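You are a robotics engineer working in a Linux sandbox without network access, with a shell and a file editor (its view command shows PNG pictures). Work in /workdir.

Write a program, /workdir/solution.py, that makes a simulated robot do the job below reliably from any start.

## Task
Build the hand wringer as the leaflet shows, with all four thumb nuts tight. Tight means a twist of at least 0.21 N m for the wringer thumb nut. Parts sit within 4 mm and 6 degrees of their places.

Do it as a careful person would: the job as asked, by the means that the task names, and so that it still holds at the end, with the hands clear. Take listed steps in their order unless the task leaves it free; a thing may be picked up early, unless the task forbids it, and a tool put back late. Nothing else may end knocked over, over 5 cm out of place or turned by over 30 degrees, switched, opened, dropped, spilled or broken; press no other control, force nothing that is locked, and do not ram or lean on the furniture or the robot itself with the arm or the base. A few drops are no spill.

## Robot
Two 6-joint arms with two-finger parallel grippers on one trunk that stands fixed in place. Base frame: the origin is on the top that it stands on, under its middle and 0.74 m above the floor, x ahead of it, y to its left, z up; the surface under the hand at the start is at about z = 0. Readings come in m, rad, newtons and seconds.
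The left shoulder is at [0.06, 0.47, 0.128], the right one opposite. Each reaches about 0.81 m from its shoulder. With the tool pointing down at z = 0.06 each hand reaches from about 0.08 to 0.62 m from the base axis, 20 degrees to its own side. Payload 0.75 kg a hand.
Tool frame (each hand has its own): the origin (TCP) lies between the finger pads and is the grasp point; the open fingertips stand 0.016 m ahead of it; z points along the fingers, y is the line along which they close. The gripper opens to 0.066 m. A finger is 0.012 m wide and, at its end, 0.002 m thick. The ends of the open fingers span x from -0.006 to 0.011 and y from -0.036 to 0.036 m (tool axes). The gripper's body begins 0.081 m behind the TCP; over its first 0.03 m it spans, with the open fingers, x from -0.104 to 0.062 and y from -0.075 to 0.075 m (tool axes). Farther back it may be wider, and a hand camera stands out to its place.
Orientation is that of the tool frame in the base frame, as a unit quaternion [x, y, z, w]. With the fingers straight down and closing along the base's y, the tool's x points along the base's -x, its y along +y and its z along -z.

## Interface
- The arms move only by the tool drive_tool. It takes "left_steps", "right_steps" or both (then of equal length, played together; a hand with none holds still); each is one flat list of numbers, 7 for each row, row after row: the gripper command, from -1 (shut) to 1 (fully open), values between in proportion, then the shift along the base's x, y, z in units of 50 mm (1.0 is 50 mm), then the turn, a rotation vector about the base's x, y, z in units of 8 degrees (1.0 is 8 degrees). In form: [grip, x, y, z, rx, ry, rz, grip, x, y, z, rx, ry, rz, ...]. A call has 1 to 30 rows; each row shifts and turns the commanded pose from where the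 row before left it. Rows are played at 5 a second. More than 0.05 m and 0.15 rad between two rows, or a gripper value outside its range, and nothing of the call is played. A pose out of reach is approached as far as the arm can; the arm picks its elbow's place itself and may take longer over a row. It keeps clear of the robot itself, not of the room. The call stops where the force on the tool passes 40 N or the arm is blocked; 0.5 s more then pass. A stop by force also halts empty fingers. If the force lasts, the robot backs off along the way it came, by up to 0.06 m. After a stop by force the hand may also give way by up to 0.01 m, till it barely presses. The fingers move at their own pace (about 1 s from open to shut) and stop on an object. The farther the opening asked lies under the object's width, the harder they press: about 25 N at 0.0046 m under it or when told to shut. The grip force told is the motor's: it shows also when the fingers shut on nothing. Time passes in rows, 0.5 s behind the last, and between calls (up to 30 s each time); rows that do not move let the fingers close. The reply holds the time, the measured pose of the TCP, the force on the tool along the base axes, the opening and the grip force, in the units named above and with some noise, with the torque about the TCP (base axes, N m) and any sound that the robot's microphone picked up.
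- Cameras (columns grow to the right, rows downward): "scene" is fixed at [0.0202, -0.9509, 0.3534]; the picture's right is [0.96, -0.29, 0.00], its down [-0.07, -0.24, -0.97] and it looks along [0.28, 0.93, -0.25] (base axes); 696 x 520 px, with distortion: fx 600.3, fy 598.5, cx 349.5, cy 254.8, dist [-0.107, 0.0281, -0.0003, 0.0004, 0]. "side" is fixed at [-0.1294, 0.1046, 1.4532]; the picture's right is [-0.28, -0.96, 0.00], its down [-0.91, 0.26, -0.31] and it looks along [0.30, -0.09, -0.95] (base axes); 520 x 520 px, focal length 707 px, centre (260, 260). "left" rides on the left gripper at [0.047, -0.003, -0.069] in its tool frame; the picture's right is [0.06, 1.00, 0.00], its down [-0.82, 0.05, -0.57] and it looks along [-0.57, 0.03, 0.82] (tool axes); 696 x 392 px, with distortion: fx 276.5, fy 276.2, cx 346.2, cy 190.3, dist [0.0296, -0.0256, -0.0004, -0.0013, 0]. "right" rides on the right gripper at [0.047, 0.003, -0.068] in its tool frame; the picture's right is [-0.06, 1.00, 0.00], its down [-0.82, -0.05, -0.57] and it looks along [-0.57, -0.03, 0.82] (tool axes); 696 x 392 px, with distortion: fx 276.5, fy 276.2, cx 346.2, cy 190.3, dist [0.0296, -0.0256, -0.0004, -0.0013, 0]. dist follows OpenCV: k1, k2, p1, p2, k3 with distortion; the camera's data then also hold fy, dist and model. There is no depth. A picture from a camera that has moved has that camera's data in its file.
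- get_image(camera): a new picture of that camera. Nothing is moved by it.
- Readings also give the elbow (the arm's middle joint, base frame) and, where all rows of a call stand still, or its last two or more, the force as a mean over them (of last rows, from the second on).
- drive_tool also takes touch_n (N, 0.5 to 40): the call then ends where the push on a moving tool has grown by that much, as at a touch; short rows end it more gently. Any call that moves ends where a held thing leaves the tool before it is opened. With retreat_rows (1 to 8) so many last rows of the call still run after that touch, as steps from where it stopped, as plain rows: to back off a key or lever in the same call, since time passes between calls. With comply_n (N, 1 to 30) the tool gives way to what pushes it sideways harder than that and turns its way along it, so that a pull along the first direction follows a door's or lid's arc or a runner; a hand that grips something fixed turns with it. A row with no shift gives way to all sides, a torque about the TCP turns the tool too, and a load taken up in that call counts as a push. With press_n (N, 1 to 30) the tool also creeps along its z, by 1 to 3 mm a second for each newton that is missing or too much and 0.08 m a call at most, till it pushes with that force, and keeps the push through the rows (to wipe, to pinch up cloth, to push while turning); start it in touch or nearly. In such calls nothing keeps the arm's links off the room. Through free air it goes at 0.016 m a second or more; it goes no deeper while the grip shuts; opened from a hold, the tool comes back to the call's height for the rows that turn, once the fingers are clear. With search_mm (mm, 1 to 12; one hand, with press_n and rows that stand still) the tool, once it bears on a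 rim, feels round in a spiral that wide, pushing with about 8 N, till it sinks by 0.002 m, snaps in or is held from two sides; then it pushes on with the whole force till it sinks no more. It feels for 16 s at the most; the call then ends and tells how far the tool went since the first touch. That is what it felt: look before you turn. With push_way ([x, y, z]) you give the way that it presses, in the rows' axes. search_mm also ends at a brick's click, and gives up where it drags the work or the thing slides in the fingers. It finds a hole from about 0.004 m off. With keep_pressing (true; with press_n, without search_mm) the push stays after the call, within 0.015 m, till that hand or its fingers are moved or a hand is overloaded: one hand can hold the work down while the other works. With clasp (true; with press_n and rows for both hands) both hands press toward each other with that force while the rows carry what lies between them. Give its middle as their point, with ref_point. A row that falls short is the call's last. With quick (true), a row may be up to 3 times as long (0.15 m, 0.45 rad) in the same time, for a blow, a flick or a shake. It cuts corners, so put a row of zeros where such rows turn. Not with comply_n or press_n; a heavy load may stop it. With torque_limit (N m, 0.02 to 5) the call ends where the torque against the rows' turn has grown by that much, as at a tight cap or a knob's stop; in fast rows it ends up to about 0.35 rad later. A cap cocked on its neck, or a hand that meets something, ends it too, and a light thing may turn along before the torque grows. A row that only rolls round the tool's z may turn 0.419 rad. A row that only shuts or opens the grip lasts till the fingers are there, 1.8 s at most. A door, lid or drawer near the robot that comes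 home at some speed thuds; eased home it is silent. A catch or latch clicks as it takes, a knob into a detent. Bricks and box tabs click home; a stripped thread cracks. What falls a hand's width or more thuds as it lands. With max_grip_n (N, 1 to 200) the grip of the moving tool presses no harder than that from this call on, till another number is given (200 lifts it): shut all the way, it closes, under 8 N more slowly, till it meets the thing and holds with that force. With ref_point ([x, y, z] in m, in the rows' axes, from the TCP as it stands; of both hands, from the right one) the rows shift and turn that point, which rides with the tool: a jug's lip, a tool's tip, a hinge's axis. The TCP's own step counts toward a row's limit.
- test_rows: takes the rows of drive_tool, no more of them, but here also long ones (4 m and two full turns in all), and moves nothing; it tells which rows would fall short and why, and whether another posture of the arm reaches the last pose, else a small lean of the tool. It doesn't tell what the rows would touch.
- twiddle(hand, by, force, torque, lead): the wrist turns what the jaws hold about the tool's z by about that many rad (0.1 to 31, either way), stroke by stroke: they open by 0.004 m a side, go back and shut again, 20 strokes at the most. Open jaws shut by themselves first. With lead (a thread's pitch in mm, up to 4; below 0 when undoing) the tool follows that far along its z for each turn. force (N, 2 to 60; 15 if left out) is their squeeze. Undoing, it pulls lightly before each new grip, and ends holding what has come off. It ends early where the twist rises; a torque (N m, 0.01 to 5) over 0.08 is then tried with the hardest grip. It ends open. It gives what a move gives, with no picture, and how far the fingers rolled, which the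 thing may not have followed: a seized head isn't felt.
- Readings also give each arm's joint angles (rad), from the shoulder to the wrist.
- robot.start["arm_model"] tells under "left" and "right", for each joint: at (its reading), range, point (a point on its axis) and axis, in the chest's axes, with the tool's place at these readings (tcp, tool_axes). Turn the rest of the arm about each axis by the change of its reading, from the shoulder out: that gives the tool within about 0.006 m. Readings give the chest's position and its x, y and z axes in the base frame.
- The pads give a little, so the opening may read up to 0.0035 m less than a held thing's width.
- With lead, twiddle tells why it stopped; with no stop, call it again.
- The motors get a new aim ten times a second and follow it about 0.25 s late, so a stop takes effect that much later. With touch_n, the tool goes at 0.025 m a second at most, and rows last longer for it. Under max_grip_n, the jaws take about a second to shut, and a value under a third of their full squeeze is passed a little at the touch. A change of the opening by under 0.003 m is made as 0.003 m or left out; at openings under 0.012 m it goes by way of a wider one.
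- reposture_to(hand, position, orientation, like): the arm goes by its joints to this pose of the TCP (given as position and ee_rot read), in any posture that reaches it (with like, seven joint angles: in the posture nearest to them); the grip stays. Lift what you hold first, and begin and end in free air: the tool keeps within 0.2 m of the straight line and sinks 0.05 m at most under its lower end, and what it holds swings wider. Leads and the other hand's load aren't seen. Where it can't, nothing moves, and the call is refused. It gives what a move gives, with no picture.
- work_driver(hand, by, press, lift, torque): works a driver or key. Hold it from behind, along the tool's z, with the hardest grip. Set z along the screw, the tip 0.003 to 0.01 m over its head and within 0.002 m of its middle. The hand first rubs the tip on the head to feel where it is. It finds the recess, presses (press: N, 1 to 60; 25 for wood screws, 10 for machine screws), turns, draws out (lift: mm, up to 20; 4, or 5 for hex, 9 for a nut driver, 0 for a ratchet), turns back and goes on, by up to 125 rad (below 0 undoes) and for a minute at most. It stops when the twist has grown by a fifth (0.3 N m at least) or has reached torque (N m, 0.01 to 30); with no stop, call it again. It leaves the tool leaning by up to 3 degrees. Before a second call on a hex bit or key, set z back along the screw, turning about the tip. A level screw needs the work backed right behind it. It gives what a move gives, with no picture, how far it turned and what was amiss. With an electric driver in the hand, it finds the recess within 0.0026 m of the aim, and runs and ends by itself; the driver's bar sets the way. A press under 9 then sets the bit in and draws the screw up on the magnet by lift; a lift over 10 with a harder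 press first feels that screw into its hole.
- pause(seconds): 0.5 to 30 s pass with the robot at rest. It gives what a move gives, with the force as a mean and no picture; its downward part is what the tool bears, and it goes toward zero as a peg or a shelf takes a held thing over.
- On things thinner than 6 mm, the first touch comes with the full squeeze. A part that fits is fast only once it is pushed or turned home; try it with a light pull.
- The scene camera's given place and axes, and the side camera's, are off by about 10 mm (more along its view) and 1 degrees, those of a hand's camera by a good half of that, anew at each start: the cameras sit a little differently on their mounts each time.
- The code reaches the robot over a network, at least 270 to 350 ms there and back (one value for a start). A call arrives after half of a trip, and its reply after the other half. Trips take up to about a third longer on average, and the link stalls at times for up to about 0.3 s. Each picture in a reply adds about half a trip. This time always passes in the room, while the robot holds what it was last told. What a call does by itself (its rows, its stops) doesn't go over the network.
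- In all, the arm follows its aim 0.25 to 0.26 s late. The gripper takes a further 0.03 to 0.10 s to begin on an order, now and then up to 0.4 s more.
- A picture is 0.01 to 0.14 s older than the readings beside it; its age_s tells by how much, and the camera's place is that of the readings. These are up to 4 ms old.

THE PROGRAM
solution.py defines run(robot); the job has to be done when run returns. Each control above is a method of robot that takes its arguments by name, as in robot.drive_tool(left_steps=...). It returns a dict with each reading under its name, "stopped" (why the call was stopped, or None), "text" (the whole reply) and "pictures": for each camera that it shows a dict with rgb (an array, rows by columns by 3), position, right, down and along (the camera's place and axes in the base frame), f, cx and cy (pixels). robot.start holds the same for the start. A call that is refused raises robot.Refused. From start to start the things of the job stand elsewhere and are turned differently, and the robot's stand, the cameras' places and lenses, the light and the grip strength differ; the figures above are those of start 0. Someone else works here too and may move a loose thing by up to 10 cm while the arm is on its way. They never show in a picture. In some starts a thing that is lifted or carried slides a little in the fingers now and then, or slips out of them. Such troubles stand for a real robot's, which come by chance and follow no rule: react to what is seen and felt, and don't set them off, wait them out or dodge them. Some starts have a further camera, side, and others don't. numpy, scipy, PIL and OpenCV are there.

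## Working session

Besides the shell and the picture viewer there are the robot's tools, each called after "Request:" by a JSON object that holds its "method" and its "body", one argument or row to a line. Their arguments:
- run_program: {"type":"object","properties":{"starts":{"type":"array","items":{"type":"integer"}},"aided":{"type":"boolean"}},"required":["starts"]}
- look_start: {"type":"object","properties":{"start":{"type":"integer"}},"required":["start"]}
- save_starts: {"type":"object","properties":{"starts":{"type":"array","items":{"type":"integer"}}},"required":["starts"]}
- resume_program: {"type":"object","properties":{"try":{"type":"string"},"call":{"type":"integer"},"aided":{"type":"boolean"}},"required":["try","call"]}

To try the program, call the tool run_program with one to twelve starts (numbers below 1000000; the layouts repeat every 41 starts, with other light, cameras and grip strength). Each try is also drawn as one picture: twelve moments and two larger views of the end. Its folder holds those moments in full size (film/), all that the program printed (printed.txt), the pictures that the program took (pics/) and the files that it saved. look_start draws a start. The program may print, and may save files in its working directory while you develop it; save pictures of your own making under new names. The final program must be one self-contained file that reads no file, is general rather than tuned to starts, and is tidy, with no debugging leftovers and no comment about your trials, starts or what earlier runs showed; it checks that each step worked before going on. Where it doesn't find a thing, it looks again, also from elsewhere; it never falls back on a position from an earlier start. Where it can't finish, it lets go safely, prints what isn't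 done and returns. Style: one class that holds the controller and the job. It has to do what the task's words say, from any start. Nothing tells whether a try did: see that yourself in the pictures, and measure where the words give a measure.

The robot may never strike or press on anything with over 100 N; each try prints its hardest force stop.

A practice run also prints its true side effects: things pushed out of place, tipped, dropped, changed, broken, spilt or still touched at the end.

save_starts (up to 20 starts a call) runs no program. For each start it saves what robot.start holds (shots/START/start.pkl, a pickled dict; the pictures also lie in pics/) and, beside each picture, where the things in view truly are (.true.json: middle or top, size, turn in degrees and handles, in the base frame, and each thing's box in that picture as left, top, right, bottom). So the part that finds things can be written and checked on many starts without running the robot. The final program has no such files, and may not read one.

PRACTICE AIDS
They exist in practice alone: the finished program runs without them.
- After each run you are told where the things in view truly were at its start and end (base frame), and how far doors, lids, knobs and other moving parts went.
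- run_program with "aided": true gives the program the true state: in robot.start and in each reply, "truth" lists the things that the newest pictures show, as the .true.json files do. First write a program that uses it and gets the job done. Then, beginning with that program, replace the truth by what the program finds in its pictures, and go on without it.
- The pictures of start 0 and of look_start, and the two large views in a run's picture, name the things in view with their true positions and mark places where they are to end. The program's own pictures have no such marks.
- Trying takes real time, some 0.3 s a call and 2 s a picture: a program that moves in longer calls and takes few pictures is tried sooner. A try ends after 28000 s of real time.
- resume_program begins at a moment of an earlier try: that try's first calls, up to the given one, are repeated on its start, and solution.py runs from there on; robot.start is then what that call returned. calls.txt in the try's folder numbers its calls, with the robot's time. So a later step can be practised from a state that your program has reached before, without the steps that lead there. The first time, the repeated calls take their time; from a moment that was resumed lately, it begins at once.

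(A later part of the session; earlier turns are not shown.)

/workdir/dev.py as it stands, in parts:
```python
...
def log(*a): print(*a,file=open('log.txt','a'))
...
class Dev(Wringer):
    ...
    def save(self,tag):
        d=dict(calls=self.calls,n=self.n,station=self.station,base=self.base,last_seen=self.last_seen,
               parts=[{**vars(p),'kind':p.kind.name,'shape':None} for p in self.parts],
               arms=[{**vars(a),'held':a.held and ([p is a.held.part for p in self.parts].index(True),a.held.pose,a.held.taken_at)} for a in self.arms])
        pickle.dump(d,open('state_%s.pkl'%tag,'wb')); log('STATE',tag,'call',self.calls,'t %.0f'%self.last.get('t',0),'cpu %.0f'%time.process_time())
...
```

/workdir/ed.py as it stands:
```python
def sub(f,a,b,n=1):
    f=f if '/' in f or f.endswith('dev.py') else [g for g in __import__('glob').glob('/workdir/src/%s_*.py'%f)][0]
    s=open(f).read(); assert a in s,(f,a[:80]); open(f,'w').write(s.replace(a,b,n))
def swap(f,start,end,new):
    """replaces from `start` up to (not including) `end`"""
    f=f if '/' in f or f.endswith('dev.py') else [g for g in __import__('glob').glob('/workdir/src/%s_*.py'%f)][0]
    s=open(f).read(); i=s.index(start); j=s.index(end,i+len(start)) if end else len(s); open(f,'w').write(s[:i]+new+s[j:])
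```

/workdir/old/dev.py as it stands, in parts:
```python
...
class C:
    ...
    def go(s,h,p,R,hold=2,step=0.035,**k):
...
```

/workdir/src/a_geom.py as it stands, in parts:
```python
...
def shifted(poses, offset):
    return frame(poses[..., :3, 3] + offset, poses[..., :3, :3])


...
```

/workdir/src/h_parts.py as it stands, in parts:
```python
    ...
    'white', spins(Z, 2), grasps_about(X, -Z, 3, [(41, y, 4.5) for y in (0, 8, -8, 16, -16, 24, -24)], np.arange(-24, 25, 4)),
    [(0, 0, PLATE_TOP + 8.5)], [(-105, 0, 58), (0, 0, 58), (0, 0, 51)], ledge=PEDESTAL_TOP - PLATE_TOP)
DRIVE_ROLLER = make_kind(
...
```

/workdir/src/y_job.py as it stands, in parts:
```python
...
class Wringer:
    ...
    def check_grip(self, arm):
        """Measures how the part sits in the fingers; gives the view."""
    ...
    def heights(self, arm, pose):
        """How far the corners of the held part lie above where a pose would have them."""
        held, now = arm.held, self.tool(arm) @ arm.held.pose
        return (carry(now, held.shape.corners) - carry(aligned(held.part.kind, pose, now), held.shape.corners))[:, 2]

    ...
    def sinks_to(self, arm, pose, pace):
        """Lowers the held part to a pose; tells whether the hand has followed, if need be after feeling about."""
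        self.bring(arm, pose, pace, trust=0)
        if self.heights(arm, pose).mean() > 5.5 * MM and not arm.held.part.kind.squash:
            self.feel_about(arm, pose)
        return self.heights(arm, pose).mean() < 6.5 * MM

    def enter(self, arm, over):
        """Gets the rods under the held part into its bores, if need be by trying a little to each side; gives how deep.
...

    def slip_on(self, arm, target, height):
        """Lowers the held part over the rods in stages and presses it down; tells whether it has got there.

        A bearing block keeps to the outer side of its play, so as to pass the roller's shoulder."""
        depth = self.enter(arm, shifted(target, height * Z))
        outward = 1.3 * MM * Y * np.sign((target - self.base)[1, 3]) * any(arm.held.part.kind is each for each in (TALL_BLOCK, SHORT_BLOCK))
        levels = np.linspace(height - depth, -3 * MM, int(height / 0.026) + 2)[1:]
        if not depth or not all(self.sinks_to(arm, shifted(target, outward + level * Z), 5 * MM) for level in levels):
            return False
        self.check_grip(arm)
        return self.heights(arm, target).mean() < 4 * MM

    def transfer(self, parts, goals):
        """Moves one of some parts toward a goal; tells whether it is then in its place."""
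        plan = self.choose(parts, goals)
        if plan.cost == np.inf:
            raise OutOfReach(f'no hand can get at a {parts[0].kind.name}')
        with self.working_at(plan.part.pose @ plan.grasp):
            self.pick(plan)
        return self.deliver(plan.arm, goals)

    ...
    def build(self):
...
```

```bash
cd /workdir && cat src/c_pic.py
```

```text
# ---------------------------------------------------------------- pictures

def make_view(picture):
    """A picture without lens distortion, with the camera's stated pose (x right, y down, z ahead)."""
    focal = np.array([picture['f'], picture.get('fy', picture['f'])])
    centre = np.array([picture['cx'], picture['cy']], float)
    matrix = np.array([[focal[0], 0, centre[0]], [0, focal[1], centre[1]], [0, 0, 1]])
    rgb = np.asarray(picture['rgb'], np.float32)
    size = rgb.shape[1::-1]
    maps = cv2.initUndistortRectifyMap(matrix, np.array(picture.get('dist', [0.0] * 5), float), None, matrix, size,
                                       cv2.CV_32FC1)
    rgb = np.clip(cv2.remap(rgb, *maps, cv2.INTER_CUBIC, borderMode=cv2.BORDER_REPLICATE), 0, 255)
    framed = (maps[0] > 1) & (maps[0] < size[0] - 2) & (maps[1] > 1) & (maps[1] < size[1] - 2)
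    u, _, v = np.linalg.svd(np.c_[picture['right'], picture['down'], picture['along']])
    return Record(rgb=cv2.GaussianBlur(rgb, (0, 0), 0.6), focal=focal, centre=centre, framed=framed, usable=framed,
                  pose=frame(picture['position'], u @ v), mount=frame(), width=0)


def halved(view):
    if not hasattr(view, 'half'):
        view.half = Record(rgb=cv2.pyrDown(view.rgb), focal=view.focal / 2, centre=view.centre / 2, pose=view.pose,
                           usable=view.usable[::2, ::2], arm=view.arm)
    return view.half


def project(view, points):
    seen = carry(inverse(view.pose), points)
    return seen[..., :2] / np.maximum(seen[..., 2:], 1e-3) * view.focal + view.centre


def sight(view, pixels):
    """The directions that the pixels look along."""
    flat = (np.asarray(pixels, float) - view.centre) / view.focal
    return np.concatenate([flat, np.ones(flat.shape[:-1] + (1,))], -1) @ view.pose[:3, :3].T


def point_at_height(view, pixels, height):
    ray = sight(view, pixels)
    return view.pose[:3, 3] + ray * (height - view.pose[2, 3]) / np.minimum(ray[..., 2:], -1e-3)


def sample(image, pixels):
    flat = np.asarray(pixels, np.float32).reshape(-1, 2)
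    padded = np.zeros((-(-len(flat) // 256) * 256 or 256, 2), np.float32)
    padded[:len(flat)] = flat
    values = cv2.remap(image, padded.reshape(-1, 256, 2), None, cv2.INTER_LINEAR, borderMode=cv2.BORDER_REPLICATE)
    return values.reshape(len(padded), -1)[:len(flat)].reshape(np.shape(pixels)[:-1] + image.shape[2:])


def falls_on(mask, pixels):
    column, row = np.round(pixels).astype(int).T
    height, width = mask.shape
    within = (column >= 0) & (column < width) & (row >= 0) & (row < height)
    return within & mask[np.clip(row, 0, height - 1), np.clip(column, 0, width - 1)]


def is_in_sight(view, points):
    """Which points show in the picture: beside the fingers, or between them."""
    seen, pixels = carry(inverse(view.pose), points), project(view, points)
    between = abs(carry(view.mount, seen)[:, 1]) < view.width / 2
    return (seen[:, 2] > 0.02) & (falls_on(view.usable, pixels) | between & falls_on(view.framed, pixels))


def silhouette(view, shape, pose, corner=(0, 0), size=None):
    """Which pixels the shape covers, in a window of the picture."""
    mask = np.zeros(view.usable.shape if size is None else size[::-1], np.uint8)
    for hull in shape.hulls:
        pixels = np.clip(project(view, carry(pose, hull)) - corner, -4000, 4000)
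        cv2.fillConvexPoly(mask, cv2.convexHull(np.round(pixels * 8).astype(np.int32)), 1, cv2.LINE_8, 3)
    return mask


def visible_edges(view, shape, pose, covers=()):
    """The edge samples of a shape that show in a view, where other things (with shape and pose) may cover them."""
    eye = carry(inverse(pose), view.pose[:3, 3])
    points, along = edge_samples(shape, eye)
    facing = ~blocked(shape, points, eye)
    placed = carry(pose, points)
    index = np.flatnonzero(facing & is_in_sight(view, placed))
    for cover in covers:
        back = inverse(cover.pose)
        index = index[~blocked(cover.shape, carry(back, placed[index]), carry(back, view.pose[:3, 3]), 0.7 * MM)]
    pixels = project(view, placed[index])
    run = project(view, carry(pose, points[index] + along[index] * 0.1 * MM)) - pixels
    extent = np.linalg.norm(run, axis=1) * shape.spacing / (0.1 * MM)
    return Record(index=index, points=points[index], pixels=pixels, normals=unit(run)[:, ::-1] * (1, -1),
                  weights=np.clip(extent / 4, 0.05, 1), extent=extent, share=len(index) / max(1, facing.sum()))


def crowds(edges):
    """How many edges of a shape run together at each sample, so that they count as one in the picture."""
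    gaps = edges.pixels[:, None].astype(np.float32) - edges.pixels.astype(np.float32)
    across = (gaps * edges.normals[:, None]).sum(-1)
    near = (abs(across) < 1.5) * np.maximum(1 - np.sqrt((gaps ** 2).sum(-1)) / 8, 0) * (edges.normals @ edges.normals.T) ** 2
    return np.maximum(near @ np.minimum(edges.extent, 8) / 8, 1)


def contrast(change, level):
    """How marked a change of colour is at a given colour; a change of tint counts more than one of shade."""
    level = level + 12
    power = (level ** 2).sum(-1)
    shade = (change * level).sum(-1) / power
    return np.sqrt(shade ** 2 + 2.5 ** 2 * ((change - shade[..., None] * level) ** 2).sum(-1) / power), np.sqrt(power)


def find_edges(view, edges, reach):
    """For each edge sample the three likeliest edges in the picture: their offsets along the normal and strengths."""
    offsets = np.arange(-reach - 1, reach + 1.01, 0.5)
    line = edges.pixels[:, None] + offsets[None, :, None] * edges.normals[:, None]
    aside = edges.normals[:, None, ::-1] * (1.2, -1.2)
    colours = sum(sample(view.rgb, line + k * aside) for k in (-1, 0, 1)) / 3
    strength, level = contrast(colours[:, 2:] - colours[:, :-2], colours[:, 1:-1])
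    sharpness = strength * level
    before, here, after, offsets = sharpness[:, :-2], sharpness[:, 1:-1], sharpness[:, 2:], offsets[2:-2]
    peaks = np.where((here > before) & (here >= after), strength[:, 1:-1], 0)
    exact = offsets + 0.25 * (before - after) / np.minimum(before - 2 * here + after, -1e-9)
    best = np.argsort(-peaks * np.exp(-0.5 * (offsets / reach) ** 2), axis=1)[:, :3]
    strength = np.take_along_axis(peaks, best, 1)
    edges.offsets = np.where(strength > 0, np.take_along_axis(exact, best, 1), 99)
    edges.strengths = strength ** 2 / (strength ** 2 + 0.05 ** 2)
    return edges


def edge_slopes(view, edges, pose, pivot):
    """How each edge sample moves across its edge in the picture as the shape shifts, or turns about a pivot."""
    placed = carry(pose, edges.points)
    seen = carry(inverse(view.pose), placed)
    scaled = edges.normals * view.focal / seen[:, 2:]
    slope = np.c_[scaled, -(scaled * seen[:, :2]).sum(1) / seen[:, 2]] @ view.pose[:3, :3].T
    return np.c_[slope, np.cross(placed - pivot, slope)]


def edge_misfit(view, edges, pose, spread):
    """How far each sample at this pose lies from its likeliest edge, and how much that counts."""
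    moved = ((project(view, carry(pose, edges.points)) - edges.pixels) * edges.normals).sum(1)
    gaps = edges.offsets - moved[:, None]
    likely = edges.strengths / (1 + (gaps / spread) ** 2) ** 2
    pick = np.arange(len(gaps)), likely.argmax(1)
    return gaps[pick], likely[pick] * edges.weights


def firmness(shift_mm, turn_degrees, axes=np.eye(3)):
    """How firmly a pose is believed, from its likely errors along and about the given axes."""
    spread = np.r_[np.broadcast_to(shift_mm, 3) * MM, np.radians(np.broadcast_to(turn_degrees, 3))]
    basis = np.kron(np.eye(2), axes)
    return basis @ np.diag(spread ** -2.0) @ basis.T


def fit_pose(view, shape, pose, belief, covers=(), reach=6, believed=None):
    """Moves a shape till its edges lie on those of the picture, starting within reach pixels of them."""
    believed = pose if believed is None else believed
    stages = [(r, max(0.7, r / 2.5 - 0.2)) for r in (16, 11, 8, 5, 3.5, 2.5, 2) if r <= max(reach, 2.5)]
    for width, spread in stages:
        edges = visible_edges(view, shape, pose, covers)
        if len(edges.index) < 8:
            return Record(pose=pose, firmness=np.zeros((6, 6)), support=0.0, share=0.0)
        find_edges(view, edges, width)
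        for _ in range(3):
            (gaps, weights), slopes = edge_misfit(view, edges, pose, spread), edge_slopes(view, edges, pose, pose[:3, 3])
            weighted = slopes.T * weights * 0.5 / spread ** 2
            pose = nudged(pose, np.linalg.solve(weighted @ slopes + belief,
                                                weighted @ gaps + belief @ step_between(pose, believed)))
    edges.weights = edges.weights / crowds(edges)
    return Record(pose=pose, firmness=weighted @ slopes, share=edges.share,
                  support=edge_misfit(view, edges, pose, 1.5)[1].sum() / edges.weights.sum())
```

```bash
cd /workdir && cp -r src src_020 && python - <<'E'
from ed import *
swap('y','    def slip_on(self, arm, target, height):','    def transfer(', '''    def slip_on(self, arm, target, height):
        """Lowers the held part over the rods in stages and presses it down; tells whether it may be let go.

        A bearing block keeps to the outer side of its play, so as to pass the roller's shoulder.
        A soft part that binds on its rod slides the rest of the way once it is no longer squeezed."""
        kind, depth = arm.held.part.kind, self.enter(arm, shifted(target, height * Z))
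        if not depth:
            return False
        outward = 1.3 * MM * Y * np.sign((target - self.base)[1, 3]) * (kind is TALL_BLOCK or kind is SHORT_BLOCK)
        levels = np.linspace(height - depth, (0 if kind.squash else -3) * MM, int(height / 0.026) + 2)[1:]
        is_down = all(self.sinks_to(arm, shifted(target, outward + level * Z), 5 * MM) for level in levels)
        if kind.squash or not is_down:
            return bool(kind.squash)
        self.check_grip(arm)
        return self.heights(arm, target).mean() < 4 * MM

''')
sub('h',"[(0, 0, PLATE_TOP + 8.5)], [(-105","[(-0.8, 0, PLATE_TOP + 8.5)], [(-105")
E
sed -n '/def slip_on/,/def transfer/p' src/y_job.py; cat ed.py
cat > /tmp/sol_dev.py <<'E'
import sys; sys.path.insert(0,'/workdir')
from dev import *
def run(robot):
    try:
        w=Dev(robot); w.until=3600
        w.build(); w.save('end')
    except Exception: log(traceback.format_exc())
E
cp /tmp/sol_dev.py solution.py; python -c "import solution"
```

```text
    def slip_on(self, arm, target, height):
        """Lowers the held part over the rods in stages and presses it down; tells whether it may be let go.

        A bearing block keeps to the outer side of its play, so as to pass the roller's shoulder.
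        A soft part that binds on its rod slides the rest of the way once it is no longer squeezed."""
        kind, depth = arm.held.part.kind, self.enter(arm, shifted(target, height * Z))
        if not depth:
            return False
        outward = 1.3 * MM * Y * np.sign((target - self.base)[1, 3]) * (kind is TALL_BLOCK or kind is SHORT_BLOCK)
        levels = np.linspace(height - depth, (0 if kind.squash else -3) * MM, int(height / 0.026) + 2)[1:]
        is_down = all(self.sinks_to(arm, shifted(target, outward + level * Z), 5 * MM) for level in levels)
        if kind.squash or not is_down:
            return bool(kind.squash)
        self.check_grip(arm)
        return self.heights(arm, target).mean() < 4 * MM

    def transfer(self, parts, goals):
def sub(f,a,b,n=1):
    f=f if '/' in f or f.endswith('dev.py') else [g for g in __import__('glob').glob('/workdir/src/%s_*.py'%f)][0]
    s=open(f).read(); assert a in s,(f,a[:80]); open(f,'w').write(s.replace(a,b,n))
def swap(f,start,end,new):
    """replaces from `start` up to (not including) `end`"""
    f=f if '/' in f or f.endswith('dev.py') else [g for g in __import__('glob').glob('/workdir/src/%s_*.py'%f)][0]
    s=open(f).read(); i=s.index(start); j=s.index(end,i+len(start)) if end else len(s); open(f,'w').write(s[:i]+new+s[j:])
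```

Request:
{"method": "run_program", "body": {
  "starts": [31,32,33,34,36,37,38,39,2,21,18,19],
  "aided": true
}}

```text
start 31: the program ran to its end; ended at 1873 s after 835 calls; force stops 0; side effects: none; picture: runs/021_start31/film.png
truly, at the start (base frame, m): drip pan middle [0.189, 0.063, 0.018], turned -93.0 degrees; drive roller middle [0.327, 0.277, 0.05], turned -90.0 degrees; pressure roller middle [0.247, 0.29, 0.05], turned -90.0 degrees; tall bearing block middle [0.319, -0.12, 0.029], turned 169.0 degrees; short bearing block middle [0.426, -0.313, 0.019], turned 180.0 degrees; tall bearing block middle [0.269, -0.397, 0.029], turned -174.0 degrees; short bearing block middle [0.177, -0.321, 0.017], turned -30.0 degrees; wringer yoke middle [0.494, 0.327, 0.019], turned 25.0 degrees; rubber buffer middle [0.2, -0.234, 0.019], turned 12.0 degrees; rubber buffer middle [0.383, -0.413, 0.019], turned -156.0 degrees; rubber buffer middle [0.499, -0.455, 0.008], turned 170.0 degrees; rubber buffer middle [0.512, -0.375, 0.019], turned -77.0 degrees; wringer thumb nut middle [0.18, -0.059, 0.012], turned -87.0 degrees; wringer thumb nut middle [0.249, -0.113, 0.017], turned -153.0 degrees; wringer thumb nut middle [0.445, -0.156, 0.017], turned -65.0 degrees; wringer thumb nut middle [0.345, -0.213, 0.017], turned 174.0 degrees
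truly, at the end (base frame, m): drip pan middle [0.427, 0.002, 0.034], turned -90.0 degrees; drive roller middle [0.423, -0.014, 0.064], turned -90.0 degrees; pressure roller middle [0.424, -0.001, 0.105], turned 90.0 degrees; tall bearing block middle [0.424, 0.098, 0.085], turned -90.0 degrees; short bearing block middle [0.424, -0.099, 0.116], turned 90.0 degrees; tall bearing block middle [0.424, -0.099, 0.085], turned -90.0 degrees; short bearing block middle [0.424, 0.098, 0.116], turned -90.0 degrees; wringer yoke middle [0.494, 0.327, 0.019], turned 25.0 degrees; rubber buffer middle [0.452, 0.098, 0.136], turned -52.0 degrees; rubber buffer middle [0.395, 0.098, 0.136], turned 14.0 degrees; rubber buffer middle [0.392, -0.093, 0.18], turned -11.0 degrees; rubber buffer middle [0.451, -0.098, 0.136], turned 121.0 degrees; wringer thumb nut middle [0.18, -0.059, 0.012], turned -87.0 degrees; wringer thumb nut middle [0.249, -0.113, 0.017], turned -153.0 degrees; wringer thumb nut middle [0.445, -0.156, 0.017], turned -65.0 degrees; wringer thumb nut middle [0.345, -0.213, 0.017], turned 174.0 degrees

start 32: the program ran to its end; ended at 2344 s after 817 calls; force stops 0; side effects: none; picture: runs/021_start32/film.png
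truly, at the start (base frame, m): drip pan middle [0.234, 0.015, 0.018], turned 99.0 degrees; drive roller middle [0.327, 0.277, 0.05], turned -90.0 degrees; pressure roller middle [0.247, 0.29, 0.05], turned -90.0 degrees; tall bearing block middle [0.391, -0.386, 0.029], turned 132.0 degrees; short bearing block middle [0.477, -0.339, 0.019], turned 15.0 degrees; tall bearing block middle [0.5, -0.442, 0.028], turned 15.0 degrees; short bearing block middle [0.292, -0.413, 0.019], turned 92.0 degrees; wringer yoke middle [0.476, 0.356, 0.019], turned -94.0 degrees; rubber buffer middle [0.406, -0.321, 0.019], turned -83.0 degrees; rubber buffer middle [0.194, -0.197, 0.019], turned 124.0 degrees; rubber buffer middle [0.228, -0.452, 0.008], turned 0.0 degrees; rubber buffer middle [0.34, -0.155, 0.019], turned 142.0 degrees; wringer thumb nut middle [0.345, -0.27, 0.017], turned -179.0 degrees; wringer thumb nut middle [0.44, -0.153, 0.017], turned -85.0 degrees; wringer thumb nut middle [0.269, -0.323, 0.017], turned 1.0 degrees; wringer thumb nut middle [0.181, -0.425, 0.012], turned -100.0 degrees
truly, at the end (base frame, m): drip pan middle [0.425, 0.0, 0.034], turned 90.0 degrees; drive roller middle [0.423, -0.013, 0.064], turned -90.0 degrees; pressure roller middle [0.425, -0.001, 0.105], turned 90.0 degrees; tall bearing block middle [0.424, 0.099, 0.085], turned 90.0 degrees; short bearing block middle [0.424, -0.098, 0.116], turned 90.0 degrees; tall bearing block middle [0.424, -0.099, 0.085], turned 90.0 degrees; short bearing block middle [0.424, 0.099, 0.116], turned 90.0 degrees; wringer yoke middle [0.423, -0.001, 0.156], turned 90.0 degrees; rubber buffer middle [0.452, -0.098, 0.136], turned 157.0 degrees; rubber buffer middle [0.451, 0.098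, 0.136], turned -137.0 degrees; rubber buffer middle [0.395, -0.098, 0.136], turned -112.0 degrees; rubber buffer middle [0.395, 0.098, 0.136], turned -134.0 degrees; wringer thumb nut middle [0.395, -0.098, 0.163], turned -39.0 degrees; wringer thumb nut middle [0.396, 0.098, 0.163], turned -139.0 degrees; wringer thumb nut middle [0.452, 0.098, 0.163], turned 170.0 degrees; wringer thumb nut middle [0.451, -0.098, 0.163], turned 55.0 degrees
The wringer is built and its four thumb nuts are tight.

start 33: the program ran to its end; ended at 2445 s after 862 calls; force stops 1, the hardest at 40 N; side effects: none; picture: runs/021_start33/film.png
truly, at the start (base frame, m): drip pan middle [0.226, 0.032, 0.018], turned 49.0 degrees; drive roller middle [0.327, 0.277, 0.05], turned -90.0 degrees; pressure roller middle [0.247, 0.29, 0.05], turned -90.0 degrees; tall bearing block middle [0.451, -0.213, 0.029], turned -78.0 degrees; short bearing block middle [0.438, -0.255, 0.019], turned -90.0 degrees; tall bearing block middle [0.511, -0.419, 0.029], turned -127.0 degrees; short bearing block middle [0.397, -0.376, 0.019], turned -156.0 degrees; wringer yoke middle [0.498, 0.341, 0.019], turned -64.0 degrees; rubber buffer middle [0.541, -0.258, 0.008], turned -90.0 degrees; rubber buffer middle [0.365, -0.294, 0.019], turned 56.0 degrees; rubber buffer middle [0.329, -0.141, 0.019], turned 172.0 degrees; rubber buffer middle [0.275, -0.115, 0.019], turned 72.0 degrees; wringer thumb nut middle [0.301, -0.411, 0.017], turned 0.0 degrees; wringer thumb nut middle [0.525, -0.355, 0.012], turned 99.0 degrees; wringer thumb nut middle [0.232, -0.438, 0.012], turned -128.0 degrees; wringer thumb nut middle [0.25, -0.331, 0.017], turned -157.0 degrees
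truly, at the end (base frame, m): drip pan middle [0.417, 0.002, 0.032], turned 93.0 degrees; drive roller middle [0.417, -0.012, 0.064], turned -87.0 degrees; pressure roller middle [0.417, 0.002, 0.105], turned 93.0 degrees; tall bearing block middle [0.411, 0.099, 0.085], turned -87.0 degrees; short bearing block middle [0.411, 0.1, 0.116], turned -87.0 degrees; tall bearing block middle [0.423, -0.096, 0.085], turned 94.0 degrees; short bearing block middle [0.422, -0.096, 0.116], turned 94.0 degrees; wringer yoke middle [0.418, 0.002, 0.156], turned -87.0 degrees; rubber buffer middle [0.394, -0.097, 0.136], turned 26.0 degrees; rubber buffer middle [0.451, -0.094, 0.136], turned -157.0 degrees; rubber buffer middle [0.383, 0.098, 0.136], turned -122.0 degrees; rubber buffer middle [0.439, 0.102, 0.136], turned -5.0 degrees; wringer thumb nut middle [0.45, -0.094, 0.163], turned -146.0 degrees; wringer thumb nut middle [0.44, 0.102, 0.165], turned -95.0 degrees; wringer thumb nut middle [0.384, 0.099, 0.167], turned 165.0 degrees; wringer thumb nut middle [0.394, -0.097, 0.163], turned -11.0 degrees
Not done: thumb nut: 3 not shown to be tight

start 34: the program ran to its end; ended at 2354 s after 822 calls; force stops 0; side effects: none; picture: runs/021_start34/film.png
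truly, at the start (base frame, m): drip pan middle [0.195, 0.022, 0.018], turned 22.0 degrees; drive roller middle [0.327, 0.277, 0.05], turned -90.0 degrees; pressure roller middle [0.247, 0.29, 0.05], turned -90.0 degrees; tall bearing block middle [0.384, -0.438, 0.028], turned 154.0 degrees; short bearing block middle [0.4, -0.287, 0.019], turned -107.0 degrees; tall bearing block middle [0.272, -0.135, 0.029], turned 98.0 degrees; short bearing block middle [0.477, -0.395, 0.019], turned -109.0 degrees; wringer yoke middle [0.518, 0.383, 0.019], turned 135.0 degrees; rubber buffer middle [0.217, -0.381, 0.019], turned 30.0 degrees; rubber buffer middle [0.271, -0.387, 0.019], turned -3.0 degrees; rubber buffer middle [0.359, -0.365, 0.019], turned -131.0 degrees; rubber buffer middle [0.505, -0.208, 0.019], turned -148.0 degrees; wringer thumb nut middle [0.173, -0.12, 0.014], turned -87.0 degrees; wringer thumb nut middle [0.252, -0.209, 0.017], turned -23.0 degrees; wringer thumb nut middle [0.301, -0.314, 0.017], turned 119.0 degrees; wringer thumb nut middle [0.192, -0.295, 0.017], turned -50.0 degrees
truly, at the end (base frame, m): drip pan middle [0.423, -0.001, 0.032], turned 90.0 degrees; drive roller middle [0.423, -0.014, 0.064], turned -90.0 degrees; pressure roller middle [0.424, -0.001, 0.105], turned 90.0 degrees; tall bearing block middle [0.423, 0.098, 0.085], turned -90.0 degrees; short bearing block middle [0.424, 0.098, 0.116], turned -90.0 degrees; tall bearing block middle [0.423, -0.099, 0.085], turned 90.0 degrees; short bearing block middle [0.423, -0.099, 0.116], turned 90.0 degrees; wringer yoke middle [0.423, 0.0, 0.156], turned 90.0 degrees; rubber buffer middle [0.45, -0.099, 0.136], turned -152.0 degrees; rubber buffer middle [0.451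, 0.097, 0.136], turned -143.0 degrees; rubber buffer middle [0.396, 0.098, 0.136], turned 52.0 degrees; rubber buffer middle [0.395, -0.098, 0.136], turned 172.0 degrees; wringer thumb nut middle [0.395, -0.098, 0.163], turned 104.0 degrees; wringer thumb nut middle [0.451, 0.098, 0.163], turned -76.0 degrees; wringer thumb nut middle [0.451, -0.098, 0.163], turned -102.0 degrees; wringer thumb nut middle [0.395, 0.098, 0.163], turned 135.0 degrees
The wringer is built and its four thumb nuts are tight.

start 36: the program ran to its end; ended at 2783 s after 1294 calls; force stops 0; side effects: none; picture: runs/021_start36/film.png
truly, at the start (base frame, m): drip pan middle [0.263, 0.05, 0.018], turned -90.0 degrees; drive roller middle [0.327, 0.327, 0.05], turned -90.0 degrees; pressure roller middle [0.247, 0.34, 0.05], turned -90.0 degrees; tall bearing block middle [0.439, -0.127, 0.029], turned 145.0 degrees; short bearing block middle [0.295, -0.087, 0.019], turned 90.0 degrees; tall bearing block middle [0.437, -0.298, 0.029], turned -150.0 degrees; short bearing block middle [0.419, -0.369, 0.019], turned 86.0 degrees; wringer yoke middle [0.448, 0.33, 0.019], turned -90.0 degrees; rubber buffer middle [0.379, -0.125, 0.019], turned 174.0 degrees; rubber buffer middle [0.407, -0.195, 0.019], turned 23.0 degrees; rubber buffer middle [0.469, -0.192, 0.019], turned 114.0 degrees; rubber buffer middle [0.164, -0.033, 0.008], turned 100.0 degrees; wringer thumb nut middle [0.365, -0.297, 0.017], turned -142.0 degrees; wringer thumb nut middle [0.312, -0.387, 0.013], turned 8.0 degrees; wringer thumb nut middle [0.215, -0.209, 0.017], turned 20.0 degrees; wringer thumb nut middle [0.178, 0.017, 0.01], turned 53.0 degrees
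truly, at the end (base frame, m): drip pan middle [0.423, 0.049, 0.032], turned -90.0 degrees; drive roller middle [0.424, 0.037, 0.064], turned -90.0 degrees; pressure roller middle [0.424, 0.05, 0.105], turned 90.0 degrees; tall bearing block middle [0.424, -0.048, 0.085], turned 90.0 degrees; short bearing block middle [0.424, 0.148, 0.116], turned 90.0 degrees; tall bearing block middle [0.424, 0.148, 0.085], turned -90.0 degrees; short bearing block middle [0.424, -0.048, 0.116], turned -91.0 degrees; wringer yoke middle [0.448, 0.33, 0.019], turned -90.0 degrees; rubber buffer middle [0.452, 0.148, 0.136], turned 82.0 degrees; rubber buffer middle [0.395, 0.148, 0.136], turned 126.0 degrees; rubber buffer middle [0.4, 0.11, 0.035], turned -14.0 degrees; rubber buffer middle [0.451, -0.049, 0.136], turned -22.0 degrees; wringer thumb nut middle [0.365, -0.297, 0.017], turned -142.0 degrees; wringer thumb nut middle [0.312, -0.387, 0.013], turned 10.0 degrees; wringer thumb nut middle [0.215, -0.209, 0.017], turned 20.0 degrees; wringer thumb nut middle [0.178, 0.017, 0.01], turned 53.0 degrees

start 37: the program ran to its end; ended at 2322 s after 826 calls; force stops 0; side effects: none; picture: runs/021_start37/film.png
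truly, at the start (base frame, m): drip pan middle [0.183, 0.044, 0.017], turned 93.0 degrees; drive roller middle [0.327, 0.327, 0.05], turned -90.0 degrees; pressure roller middle [0.247, 0.34, 0.05], turned -90.0 degrees; tall bearing block middle [0.374, -0.376, 0.029], turned 80.0 degrees; short bearing block middle [0.306, 0.048, 0.019], turned 18.0 degrees; tall bearing block middle [0.192, -0.328, 0.029], turned 156.0 degrees; short bearing block middle [0.415, -0.305, 0.019], turned 128.0 degrees; wringer yoke middle [0.448, 0.33, 0.019], turned -90.0 degrees; rubber buffer middle [0.482, -0.248, 0.019], turned -9.0 degrees; rubber buffer middle [0.43, -0.158, 0.019], turned 103.0 degrees; rubber buffer middle [0.495, -0.396, 0.008], turned -2.0 degrees; rubber buffer middle [0.294, -0.277, 0.019], turned 164.0 degrees; wringer thumb nut middle [0.282, -0.223, 0.017], turned -39.0 degrees; wringer thumb nut middle [0.21, -0.192, 0.017], turned -27.0 degrees; wringer thumb nut middle [0.369, -0.136, 0.017], turned 176.0 degrees; wringer thumb nut middle [0.364, -0.207, 0.017], turned 84.0 degrees
truly, at the end (base frame, m): drip pan middle [0.423, 0.051, 0.032], turned -90.0 degrees; drive roller middle [0.424, 0.037, 0.064], turned -90.0 degrees; pressure roller middle [0.424, 0.05, 0.105], turned 90.0 degrees; tall bearing block middle [0.424, -0.048, 0.085], turned -90.0 degrees; short bearing block middle [0.423, 0.149, 0.116], turned 90.0 degrees; tall bearing block middle [0.423, 0.149, 0.085], turned -90.0 degrees; short bearing block middle [0.424, -0.048, 0.116], turned 90.0 degrees; wringer yoke middle [0.423, 0.052, 0.156], turned 90.0 degrees; rubber buffer middle [0.451, 0.149, 0.136], turned -84.0 degrees; rubber buffer middle [0.452, -0.047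, 0.136], turned 8.0 degrees; rubber buffer middle [0.396, -0.048, 0.136], turned 112.0 degrees; rubber buffer middle [0.395, 0.149, 0.136], turned -112.0 degrees; wringer thumb nut middle [0.451, -0.047, 0.163], turned 159.0 degrees; wringer thumb nut middle [0.451, 0.149, 0.163], turned -70.0 degrees; wringer thumb nut middle [0.395, 0.149, 0.163], turned 86.0 degrees; wringer thumb nut middle [0.395, -0.047, 0.163], turned -59.0 degrees
The wringer is built and its four thumb nuts are tight.

start 38: the program ran to its end; ended at 675 s after 277 calls; force stops 0; side effects: none; picture: runs/021_start38/film.png
truly, at the start (base frame, m): drip pan middle [0.263, 0.05, 0.018], turned -90.0 degrees; drive roller middle [0.327, 0.327, 0.05], turned -90.0 degrees; pressure roller middle [0.247, 0.34, 0.05], turned -90.0 degrees; tall bearing block middle [0.379, -0.218, 0.029], turned 86.0 degrees; short bearing block middle [0.175, -0.27, 0.016], turned -159.0 degrees; tall bearing block middle [0.344, -0.368, 0.029], turned 147.0 degrees; short bearing block middle [0.492, -0.325, 0.019], turned 100.0 degrees; wringer yoke middle [0.442, 0.304, 0.019], turned -85.0 degrees; rubber buffer middle [0.245, -0.323, 0.019], turned -59.0 degrees; rubber buffer middle [0.191, -0.158, 0.019], turned -27.0 degrees; rubber buffer middle [0.514, -0.366, 0.019], turned 13.0 degrees; rubber buffer middle [0.194, -0.375, 0.019], turned -15.0 degrees; wringer thumb nut middle [0.178, 0.019, 0.01], turned 31.0 degrees; wringer thumb nut middle [0.459, -0.192, 0.017], turned 10.0 degrees; wringer thumb nut middle [0.308, -0.125, 0.017], turned 2.0 degrees; wringer thumb nut middle [0.178, -0.092, 0.009], turned -159.0 degrees
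truly, at the end (base frame, m): drip pan middle [0.423, 0.048, 0.032], turned -90.0 degrees; drive roller middle [0.423, 0.037, 0.064], turned -90.0 degrees; pressure roller middle [0.247, 0.34, 0.05], turned -90.0 degrees; tall bearing block middle [0.423, -0.048, 0.085], turned -90.0 degrees; short bearing block middle [0.175, -0.269, 0.016], turned -159.0 degrees; tall bearing block middle [0.424, 0.148, 0.085], turned 90.0 degrees; short bearing block middle [0.492, -0.325, 0.019], turned 100.0 degrees; wringer yoke middle [0.442, 0.304, 0.019], turned -85.0 degrees; rubber buffer middle [0.245, -0.323, 0.019], turned -59.0 degrees; rubber buffer middle [0.191, -0.158, 0.019], turned -27.0 degrees; rubber buffer middle [0.514, -0.366, 0.019], turned 13.0 degrees; rubber buffer middle [0.194, -0.375, 0.019], turned -15.0 degrees; wringer thumb nut middle [0.178, 0.019, 0.01], turned 31.0 degrees; wringer thumb nut middle [0.459, -0.192, 0.017], turned 10.0 degrees; wringer thumb nut middle [0.308, -0.125, 0.017], turned 2.0 degrees; wringer thumb nut middle [0.178, -0.092, 0.009], turned -159.0 degrees

start 39: the program ran to its end; ended at 2400 s after 829 calls; force stops 0; side effects: none; picture: runs/021_start39/film.png
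truly, at the start (base frame, m): drip pan middle [0.289, -0.067, 0.018], turned -91.0 degrees; drive roller middle [0.327, 0.277, 0.05], turned -90.0 degrees; pressure roller middle [0.247, 0.29, 0.05], turned -90.0 degrees; tall bearing block middle [0.172, -0.117, 0.026], turned 145.0 degrees; short bearing block middle [0.386, -0.362, 0.019], turned 76.0 degrees; tall bearing block middle [0.28, -0.38, 0.029], turned -80.0 degrees; short bearing block middle [0.364, -0.239, 0.019], turned 166.0 degrees; wringer yoke middle [0.519, 0.314, 0.019], turned 179.0 degrees; rubber buffer middle [0.441, -0.417, 0.019], turned -71.0 degrees; rubber buffer middle [0.485, -0.155, 0.019], turned -137.0 degrees; rubber buffer middle [0.278, -0.419, 0.019], turned -169.0 degrees; rubber buffer middle [0.416, -0.214, 0.019], turned 86.0 degrees; wringer thumb nut middle [0.249, 0.08, 0.017], turned 60.0 degrees; wringer thumb nut middle [0.178, 0.113, 0.01], turned -172.0 degrees; wringer thumb nut middle [0.208, -0.312, 0.017], turned -91.0 degrees; wringer thumb nut middle [0.475, -0.265, 0.017], turned 46.0 degrees
truly, at the end (base frame, m): drip pan middle [0.424, 0.0, 0.032], turned -90.0 degrees; drive roller middle [0.424, -0.015, 0.064], turned -90.0 degrees; pressure roller middle [0.425, -0.002, 0.105], turned 90.0 degrees; tall bearing block middle [0.425, 0.098, 0.085], turned -90.0 degrees; short bearing block middle [0.424, -0.099, 0.116], turned 90.0 degrees; tall bearing block middle [0.424, -0.099, 0.085], turned 90.0 degrees; short bearing block middle [0.425, 0.098, 0.116], turned -90.0 degrees; wringer yoke middle [0.424, 0.0, 0.156], turned 89.0 degrees; rubber buffer middle [0.396, -0.099, 0.136], turned -78.0 degrees; rubber buffer middle [0.396, 0.097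, 0.136], turned -159.0 degrees; rubber buffer middle [0.452, -0.099, 0.136], turned -22.0 degrees; rubber buffer middle [0.452, 0.097, 0.136], turned 26.0 degrees; wringer thumb nut middle [0.396, 0.097, 0.163], turned -70.0 degrees; wringer thumb nut middle [0.452, 0.097, 0.163], turned 5.0 degrees; wringer thumb nut middle [0.451, -0.099, 0.163], turned 22.0 degrees; wringer thumb nut middle [0.395, -0.099, 0.163], turned -113.0 degrees
The wringer is built and its four thumb nuts are tight.

start 2: the program ran to its end; ended at 2563 s after 1179 calls; force stops 0; side effects: none; picture: runs/021_start2/film.png
truly, at the start (base frame, m): drip pan middle [0.218, 0.026, 0.018], turned 61.0 degrees; drive roller middle [0.327, 0.327, 0.05], turned -90.0 degrees; pressure roller middle [0.247, 0.34, 0.05], turned -90.0 degrees; tall bearing block middle [0.527, -0.24, 0.028], turned 82.0 degrees; short bearing block middle [0.336, -0.387, 0.018], turned -171.0 degrees; tall bearing block middle [0.436, -0.109, 0.029], turned -98.0 degrees; short bearing block middle [0.39, -0.291, 0.019], turned -178.0 degrees; wringer yoke middle [0.445, 0.401, 0.019], turned 84.0 degrees; rubber buffer middle [0.358, -0.117, 0.019], turned 6.0 degrees; rubber buffer middle [0.448, -0.362, 0.019], turned -147.0 degrees; rubber buffer middle [0.376, -0.173, 0.019], turned -175.0 degrees; rubber buffer middle [0.195, -0.345, 0.019], turned 135.0 degrees; wringer thumb nut middle [0.192, -0.183, 0.017], turned -107.0 degrees; wringer thumb nut middle [0.266, -0.357, 0.017], turned 120.0 degrees; wringer thumb nut middle [0.284, -0.11, 0.017], turned -104.0 degrees; wringer thumb nut middle [0.435, -0.263, 0.017], turned 148.0 degrees
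truly, at the end (base frame, m): drip pan middle [0.423, 0.051, 0.032], turned 91.0 degrees; drive roller middle [0.423, 0.036, 0.064], turned -90.0 degrees; pressure roller middle [0.423, 0.049, 0.105], turned 90.0 degrees; tall bearing block middle [0.423, -0.049, 0.085], turned 90.0 degrees; short bearing block middle [0.423, -0.048, 0.116], turned -89.0 degrees; tall bearing block middle [0.423, 0.149, 0.085], turned -90.0 degrees; short bearing block middle [0.423, 0.149, 0.116], turned 90.0 degrees; wringer yoke middle [0.423, 0.049, 0.156], turned -90.0 degrees; rubber buffer middle [0.395, -0.049, 0.136], turned 173.0 degrees; rubber buffer middle [0.451, -0.048, 0.136], turned 98.0 degrees; rubber buffer middle [0.451, 0.148, 0.136], turned 117.0 degrees; rubber buffer middle [0.395, 0.148, 0.136], turned -158.0 degrees; wringer thumb nut middle [0.395, 0.148, 0.171], turned -1.0 degrees; wringer thumb nut middle [0.395, -0.048, 0.163], turned -55.0 degrees; wringer thumb nut middle [0.451, 0.148, 0.171], turned -23.0 degrees; wringer thumb nut middle [0.451, -0.048, 0.171], turned 7.0 degrees

start 21: the program ran to its end; ended at 2191 s after 775 calls; force stops 0; side effects: none; picture: runs/021_start21/film.png
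truly, at the start (base frame, m): drip pan middle [0.223, -0.005, 0.018], turned 159.0 degrees; drive roller middle [0.327, 0.327, 0.05], turned -90.0 degrees; pressure roller middle [0.247, 0.34, 0.05], turned -90.0 degrees; tall bearing block middle [0.374, -0.198, 0.029], turned -127.0 degrees; short bearing block middle [0.511, -0.229, 0.019], turned 11.0 degrees; tall bearing block middle [0.201, -0.258, 0.029], turned 61.0 degrees; short bearing block middle [0.409, -0.332, 0.019], turned -58.0 degrees; wringer yoke middle [0.429, 0.343, 0.019], turned 92.0 degrees; rubber buffer middle [0.252, -0.12, 0.019], turned 172.0 degrees; rubber buffer middle [0.18, -0.403, 0.008], turned -19.0 degrees; rubber buffer middle [0.267, -0.259, 0.019], turned -126.0 degrees; rubber buffer middle [0.236, -0.362, 0.019], turned 154.0 degrees; wringer thumb nut middle [0.207, 0.206, 0.017], turned 77.0 degrees; wringer thumb nut middle [0.461, -0.247, 0.017], turned -105.0 degrees; wringer thumb nut middle [0.189, -0.177, 0.017], turned 90.0 degrees; wringer thumb nut middle [0.194, -0.111, 0.017], turned -62.0 degrees
truly, at the end (base frame, m): drip pan middle [0.424, 0.05, 0.032], turned 90.0 degrees; drive roller middle [0.425, 0.036, 0.064], turned -90.0 degrees; pressure roller middle [0.425, 0.05, 0.105], turned 90.0 degrees; tall bearing block middle [0.424, 0.149, 0.085], turned -90.0 degrees; short bearing block middle [0.425, 0.149, 0.116], turned 90.0 degrees; tall bearing block middle [0.424, -0.048, 0.085], turned 90.0 degrees; short bearing block middle [0.424, -0.048, 0.116], turned 90.0 degrees; wringer yoke middle [0.423, 0.05, 0.156], turned 90.0 degrees; rubber buffer middle [0.451, 0.148, 0.136], turned 152.0 degrees; rubber buffer middle [0.396, -0.047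, 0.136], turned -112.0 degrees; rubber buffer middle [0.451, -0.048, 0.136], turned 74.0 degrees; rubber buffer middle [0.396, 0.148, 0.136], turned -104.0 degrees; wringer thumb nut middle [0.452, 0.148, 0.163], turned -46.0 degrees; wringer thumb nut middle [0.396, -0.048, 0.163], turned 25.0 degrees; wringer thumb nut middle [0.452, -0.048, 0.163], turned 154.0 degrees; wringer thumb nut middle [0.396, 0.148, 0.163], turned -118.0 degrees
The wringer is built and its four thumb nuts are tight.

start 18: the program ran to its end; ended at 2258 s after 794 calls; force stops 0; side effects: none; picture: runs/021_start18/film.png
truly, at the start (base frame, m): drip pan middle [0.228, -0.011, 0.018], turned 6.0 degrees; drive roller middle [0.327, 0.277, 0.05], turned -90.0 degrees; pressure roller middle [0.247, 0.29, 0.05], turned -90.0 degrees; tall bearing block middle [0.15, -0.131, 0.01], turned -98.0 degrees; short bearing block middle [0.496, -0.428, 0.019], turned -94.0 degrees; tall bearing block middle [0.158, -0.268, 0.01], turned -167.0 degrees; short bearing block middle [0.513, -0.322, 0.019], turned 77.0 degrees; wringer yoke middle [0.448, 0.28, 0.019], turned -90.0 degrees; rubber buffer middle [0.363, -0.293, 0.019], turned 129.0 degrees; rubber buffer middle [0.451, -0.236, 0.019], turned 66.0 degrees; rubber buffer middle [0.201, -0.333, 0.019], turned 114.0 degrees; rubber buffer middle [0.491, -0.264, 0.019], turned 163.0 degrees; wringer thumb nut middle [0.295, -0.352, 0.017], turned -25.0 degrees; wringer thumb nut middle [0.412, -0.483, 0.008], turned 139.0 degrees; wringer thumb nut middle [0.393, -0.194, 0.017], turned -136.0 degrees; wringer thumb nut middle [0.225, -0.419, 0.017], turned 103.0 degrees
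truly, at the end (base frame, m): drip pan middle [0.422, 0.002, 0.032], turned 90.0 degrees; drive roller middle [0.423, -0.014, 0.064], turned -90.0 degrees; pressure roller middle [0.423, -0.001, 0.105], turned 90.0 degrees; tall bearing block middle [0.423, 0.098, 0.085], turned 90.0 degrees; short bearing block middle [0.423, 0.098, 0.116], turned -90.0 degrees; tall bearing block middle [0.423, -0.098, 0.085], turned -90.0 degrees; short bearing block middle [0.423, -0.098, 0.116], turned -90.0 degrees; wringer yoke middle [0.422, 0.0, 0.156], turned -90.0 degrees; rubber buffer middle [0.395, 0.098, 0.136], turned 24.0 degrees; rubber buffer middle [0.451, -0.098, 0.136], turned -157.0 degrees; rubber buffer middle [0.395, -0.098, 0.136], turned 97.0 degrees; wringer thumb nut middle [0.451, 0.098, 0.163], turned 176.0 degrees; wringer thumb nut middle [0.451, -0.098, 0.163], turned 19.0 degrees; wringer thumb nut middle [0.395, 0.098, 0.163], turned 129.0 degrees; wringer thumb nut middle [0.395, -0.098, 0.163], turned -22.0 degrees
The wringer is built and its four thumb nuts are tight.

start 19: the program ran to its end; ended at 2623 s after 920 calls; force stops 0; side effects: none; picture: runs/021_start19/film.png
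truly, at the start (base frame, m): drip pan middle [0.217, 0.021, 0.018], turned 54.0 degrees; drive roller middle [0.327, 0.277, 0.05], turned -90.0 degrees; pressure roller middle [0.247, 0.29, 0.05], turned -90.0 degrees; tall bearing block middle [0.422, -0.209, 0.029], turned 76.0 degrees; short bearing block middle [0.162, -0.163, 0.01], turned -175.0 degrees; tall bearing block middle [0.492, -0.229, 0.029], turned -173.0 degrees; short bearing block middle [0.49, -0.376, 0.019], turned 85.0 degrees; wringer yoke middle [0.448, 0.28, 0.019], turned -90.0 degrees; rubber buffer middle [0.322, -0.402, 0.019], turned 88.0 degrees; rubber buffer middle [0.426, -0.353, 0.019], turned 3.0 degrees; rubber buffer middle [0.253, -0.407, 0.019], turned 3.0 degrees; rubber buffer middle [0.178, -0.376, 0.01], turned 79.0 degrees; wringer thumb nut middle [0.336, -0.163, 0.017], turned -112.0 degrees; wringer thumb nut middle [0.374, -0.312, 0.017], turned 16.0 degrees; wringer thumb nut middle [0.386, -0.437, 0.013], turned 70.0 degrees; wringer thumb nut middle [0.194, -0.444, 0.014], turned -1.0 degrees
truly, at the end (base frame, m): drip pan middle [0.425, -0.001, 0.032], turned 90.0 degrees; drive roller middle [0.423, -0.013, 0.064], turned -90.0 degrees; pressure roller middle [0.424, -0.001, 0.105], turned 90.0 degrees; tall bearing block middle [0.424, 0.098, 0.085], turned 90.0 degrees; short bearing block middle [0.424, 0.098, 0.116], turned -90.0 degrees; tall bearing block middle [0.424, -0.098, 0.085], turned 90.0 degrees; short bearing block middle [0.424, -0.098, 0.116], turned 90.0 degrees; wringer yoke middle [0.424, 0.0, 0.156], turned -90.0 degrees; rubber buffer middle [0.451, 0.098, 0.136], turned -52.0 degrees; rubber buffer middle [0.451, -0.097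, 0.136], turned -127.0 degrees; rubber buffer middle [0.395, 0.099, 0.136], turned -122.0 degrees; rubber buffer middle [0.396, -0.097, 0.136], turned -142.0 degrees; wringer thumb nut middle [0.451, 0.098, 0.163], turned 175.0 degrees; wringer thumb nut middle [0.451, -0.098, 0.163], turned -138.0 degrees; wringer thumb nut middle [0.395, 0.098, 0.163], turned -122.0 degrees; wringer thumb nut middle [0.395, -0.098, 0.163], turned 92.0 degrees
The wringer is built and its four thumb nuts are tight.
```

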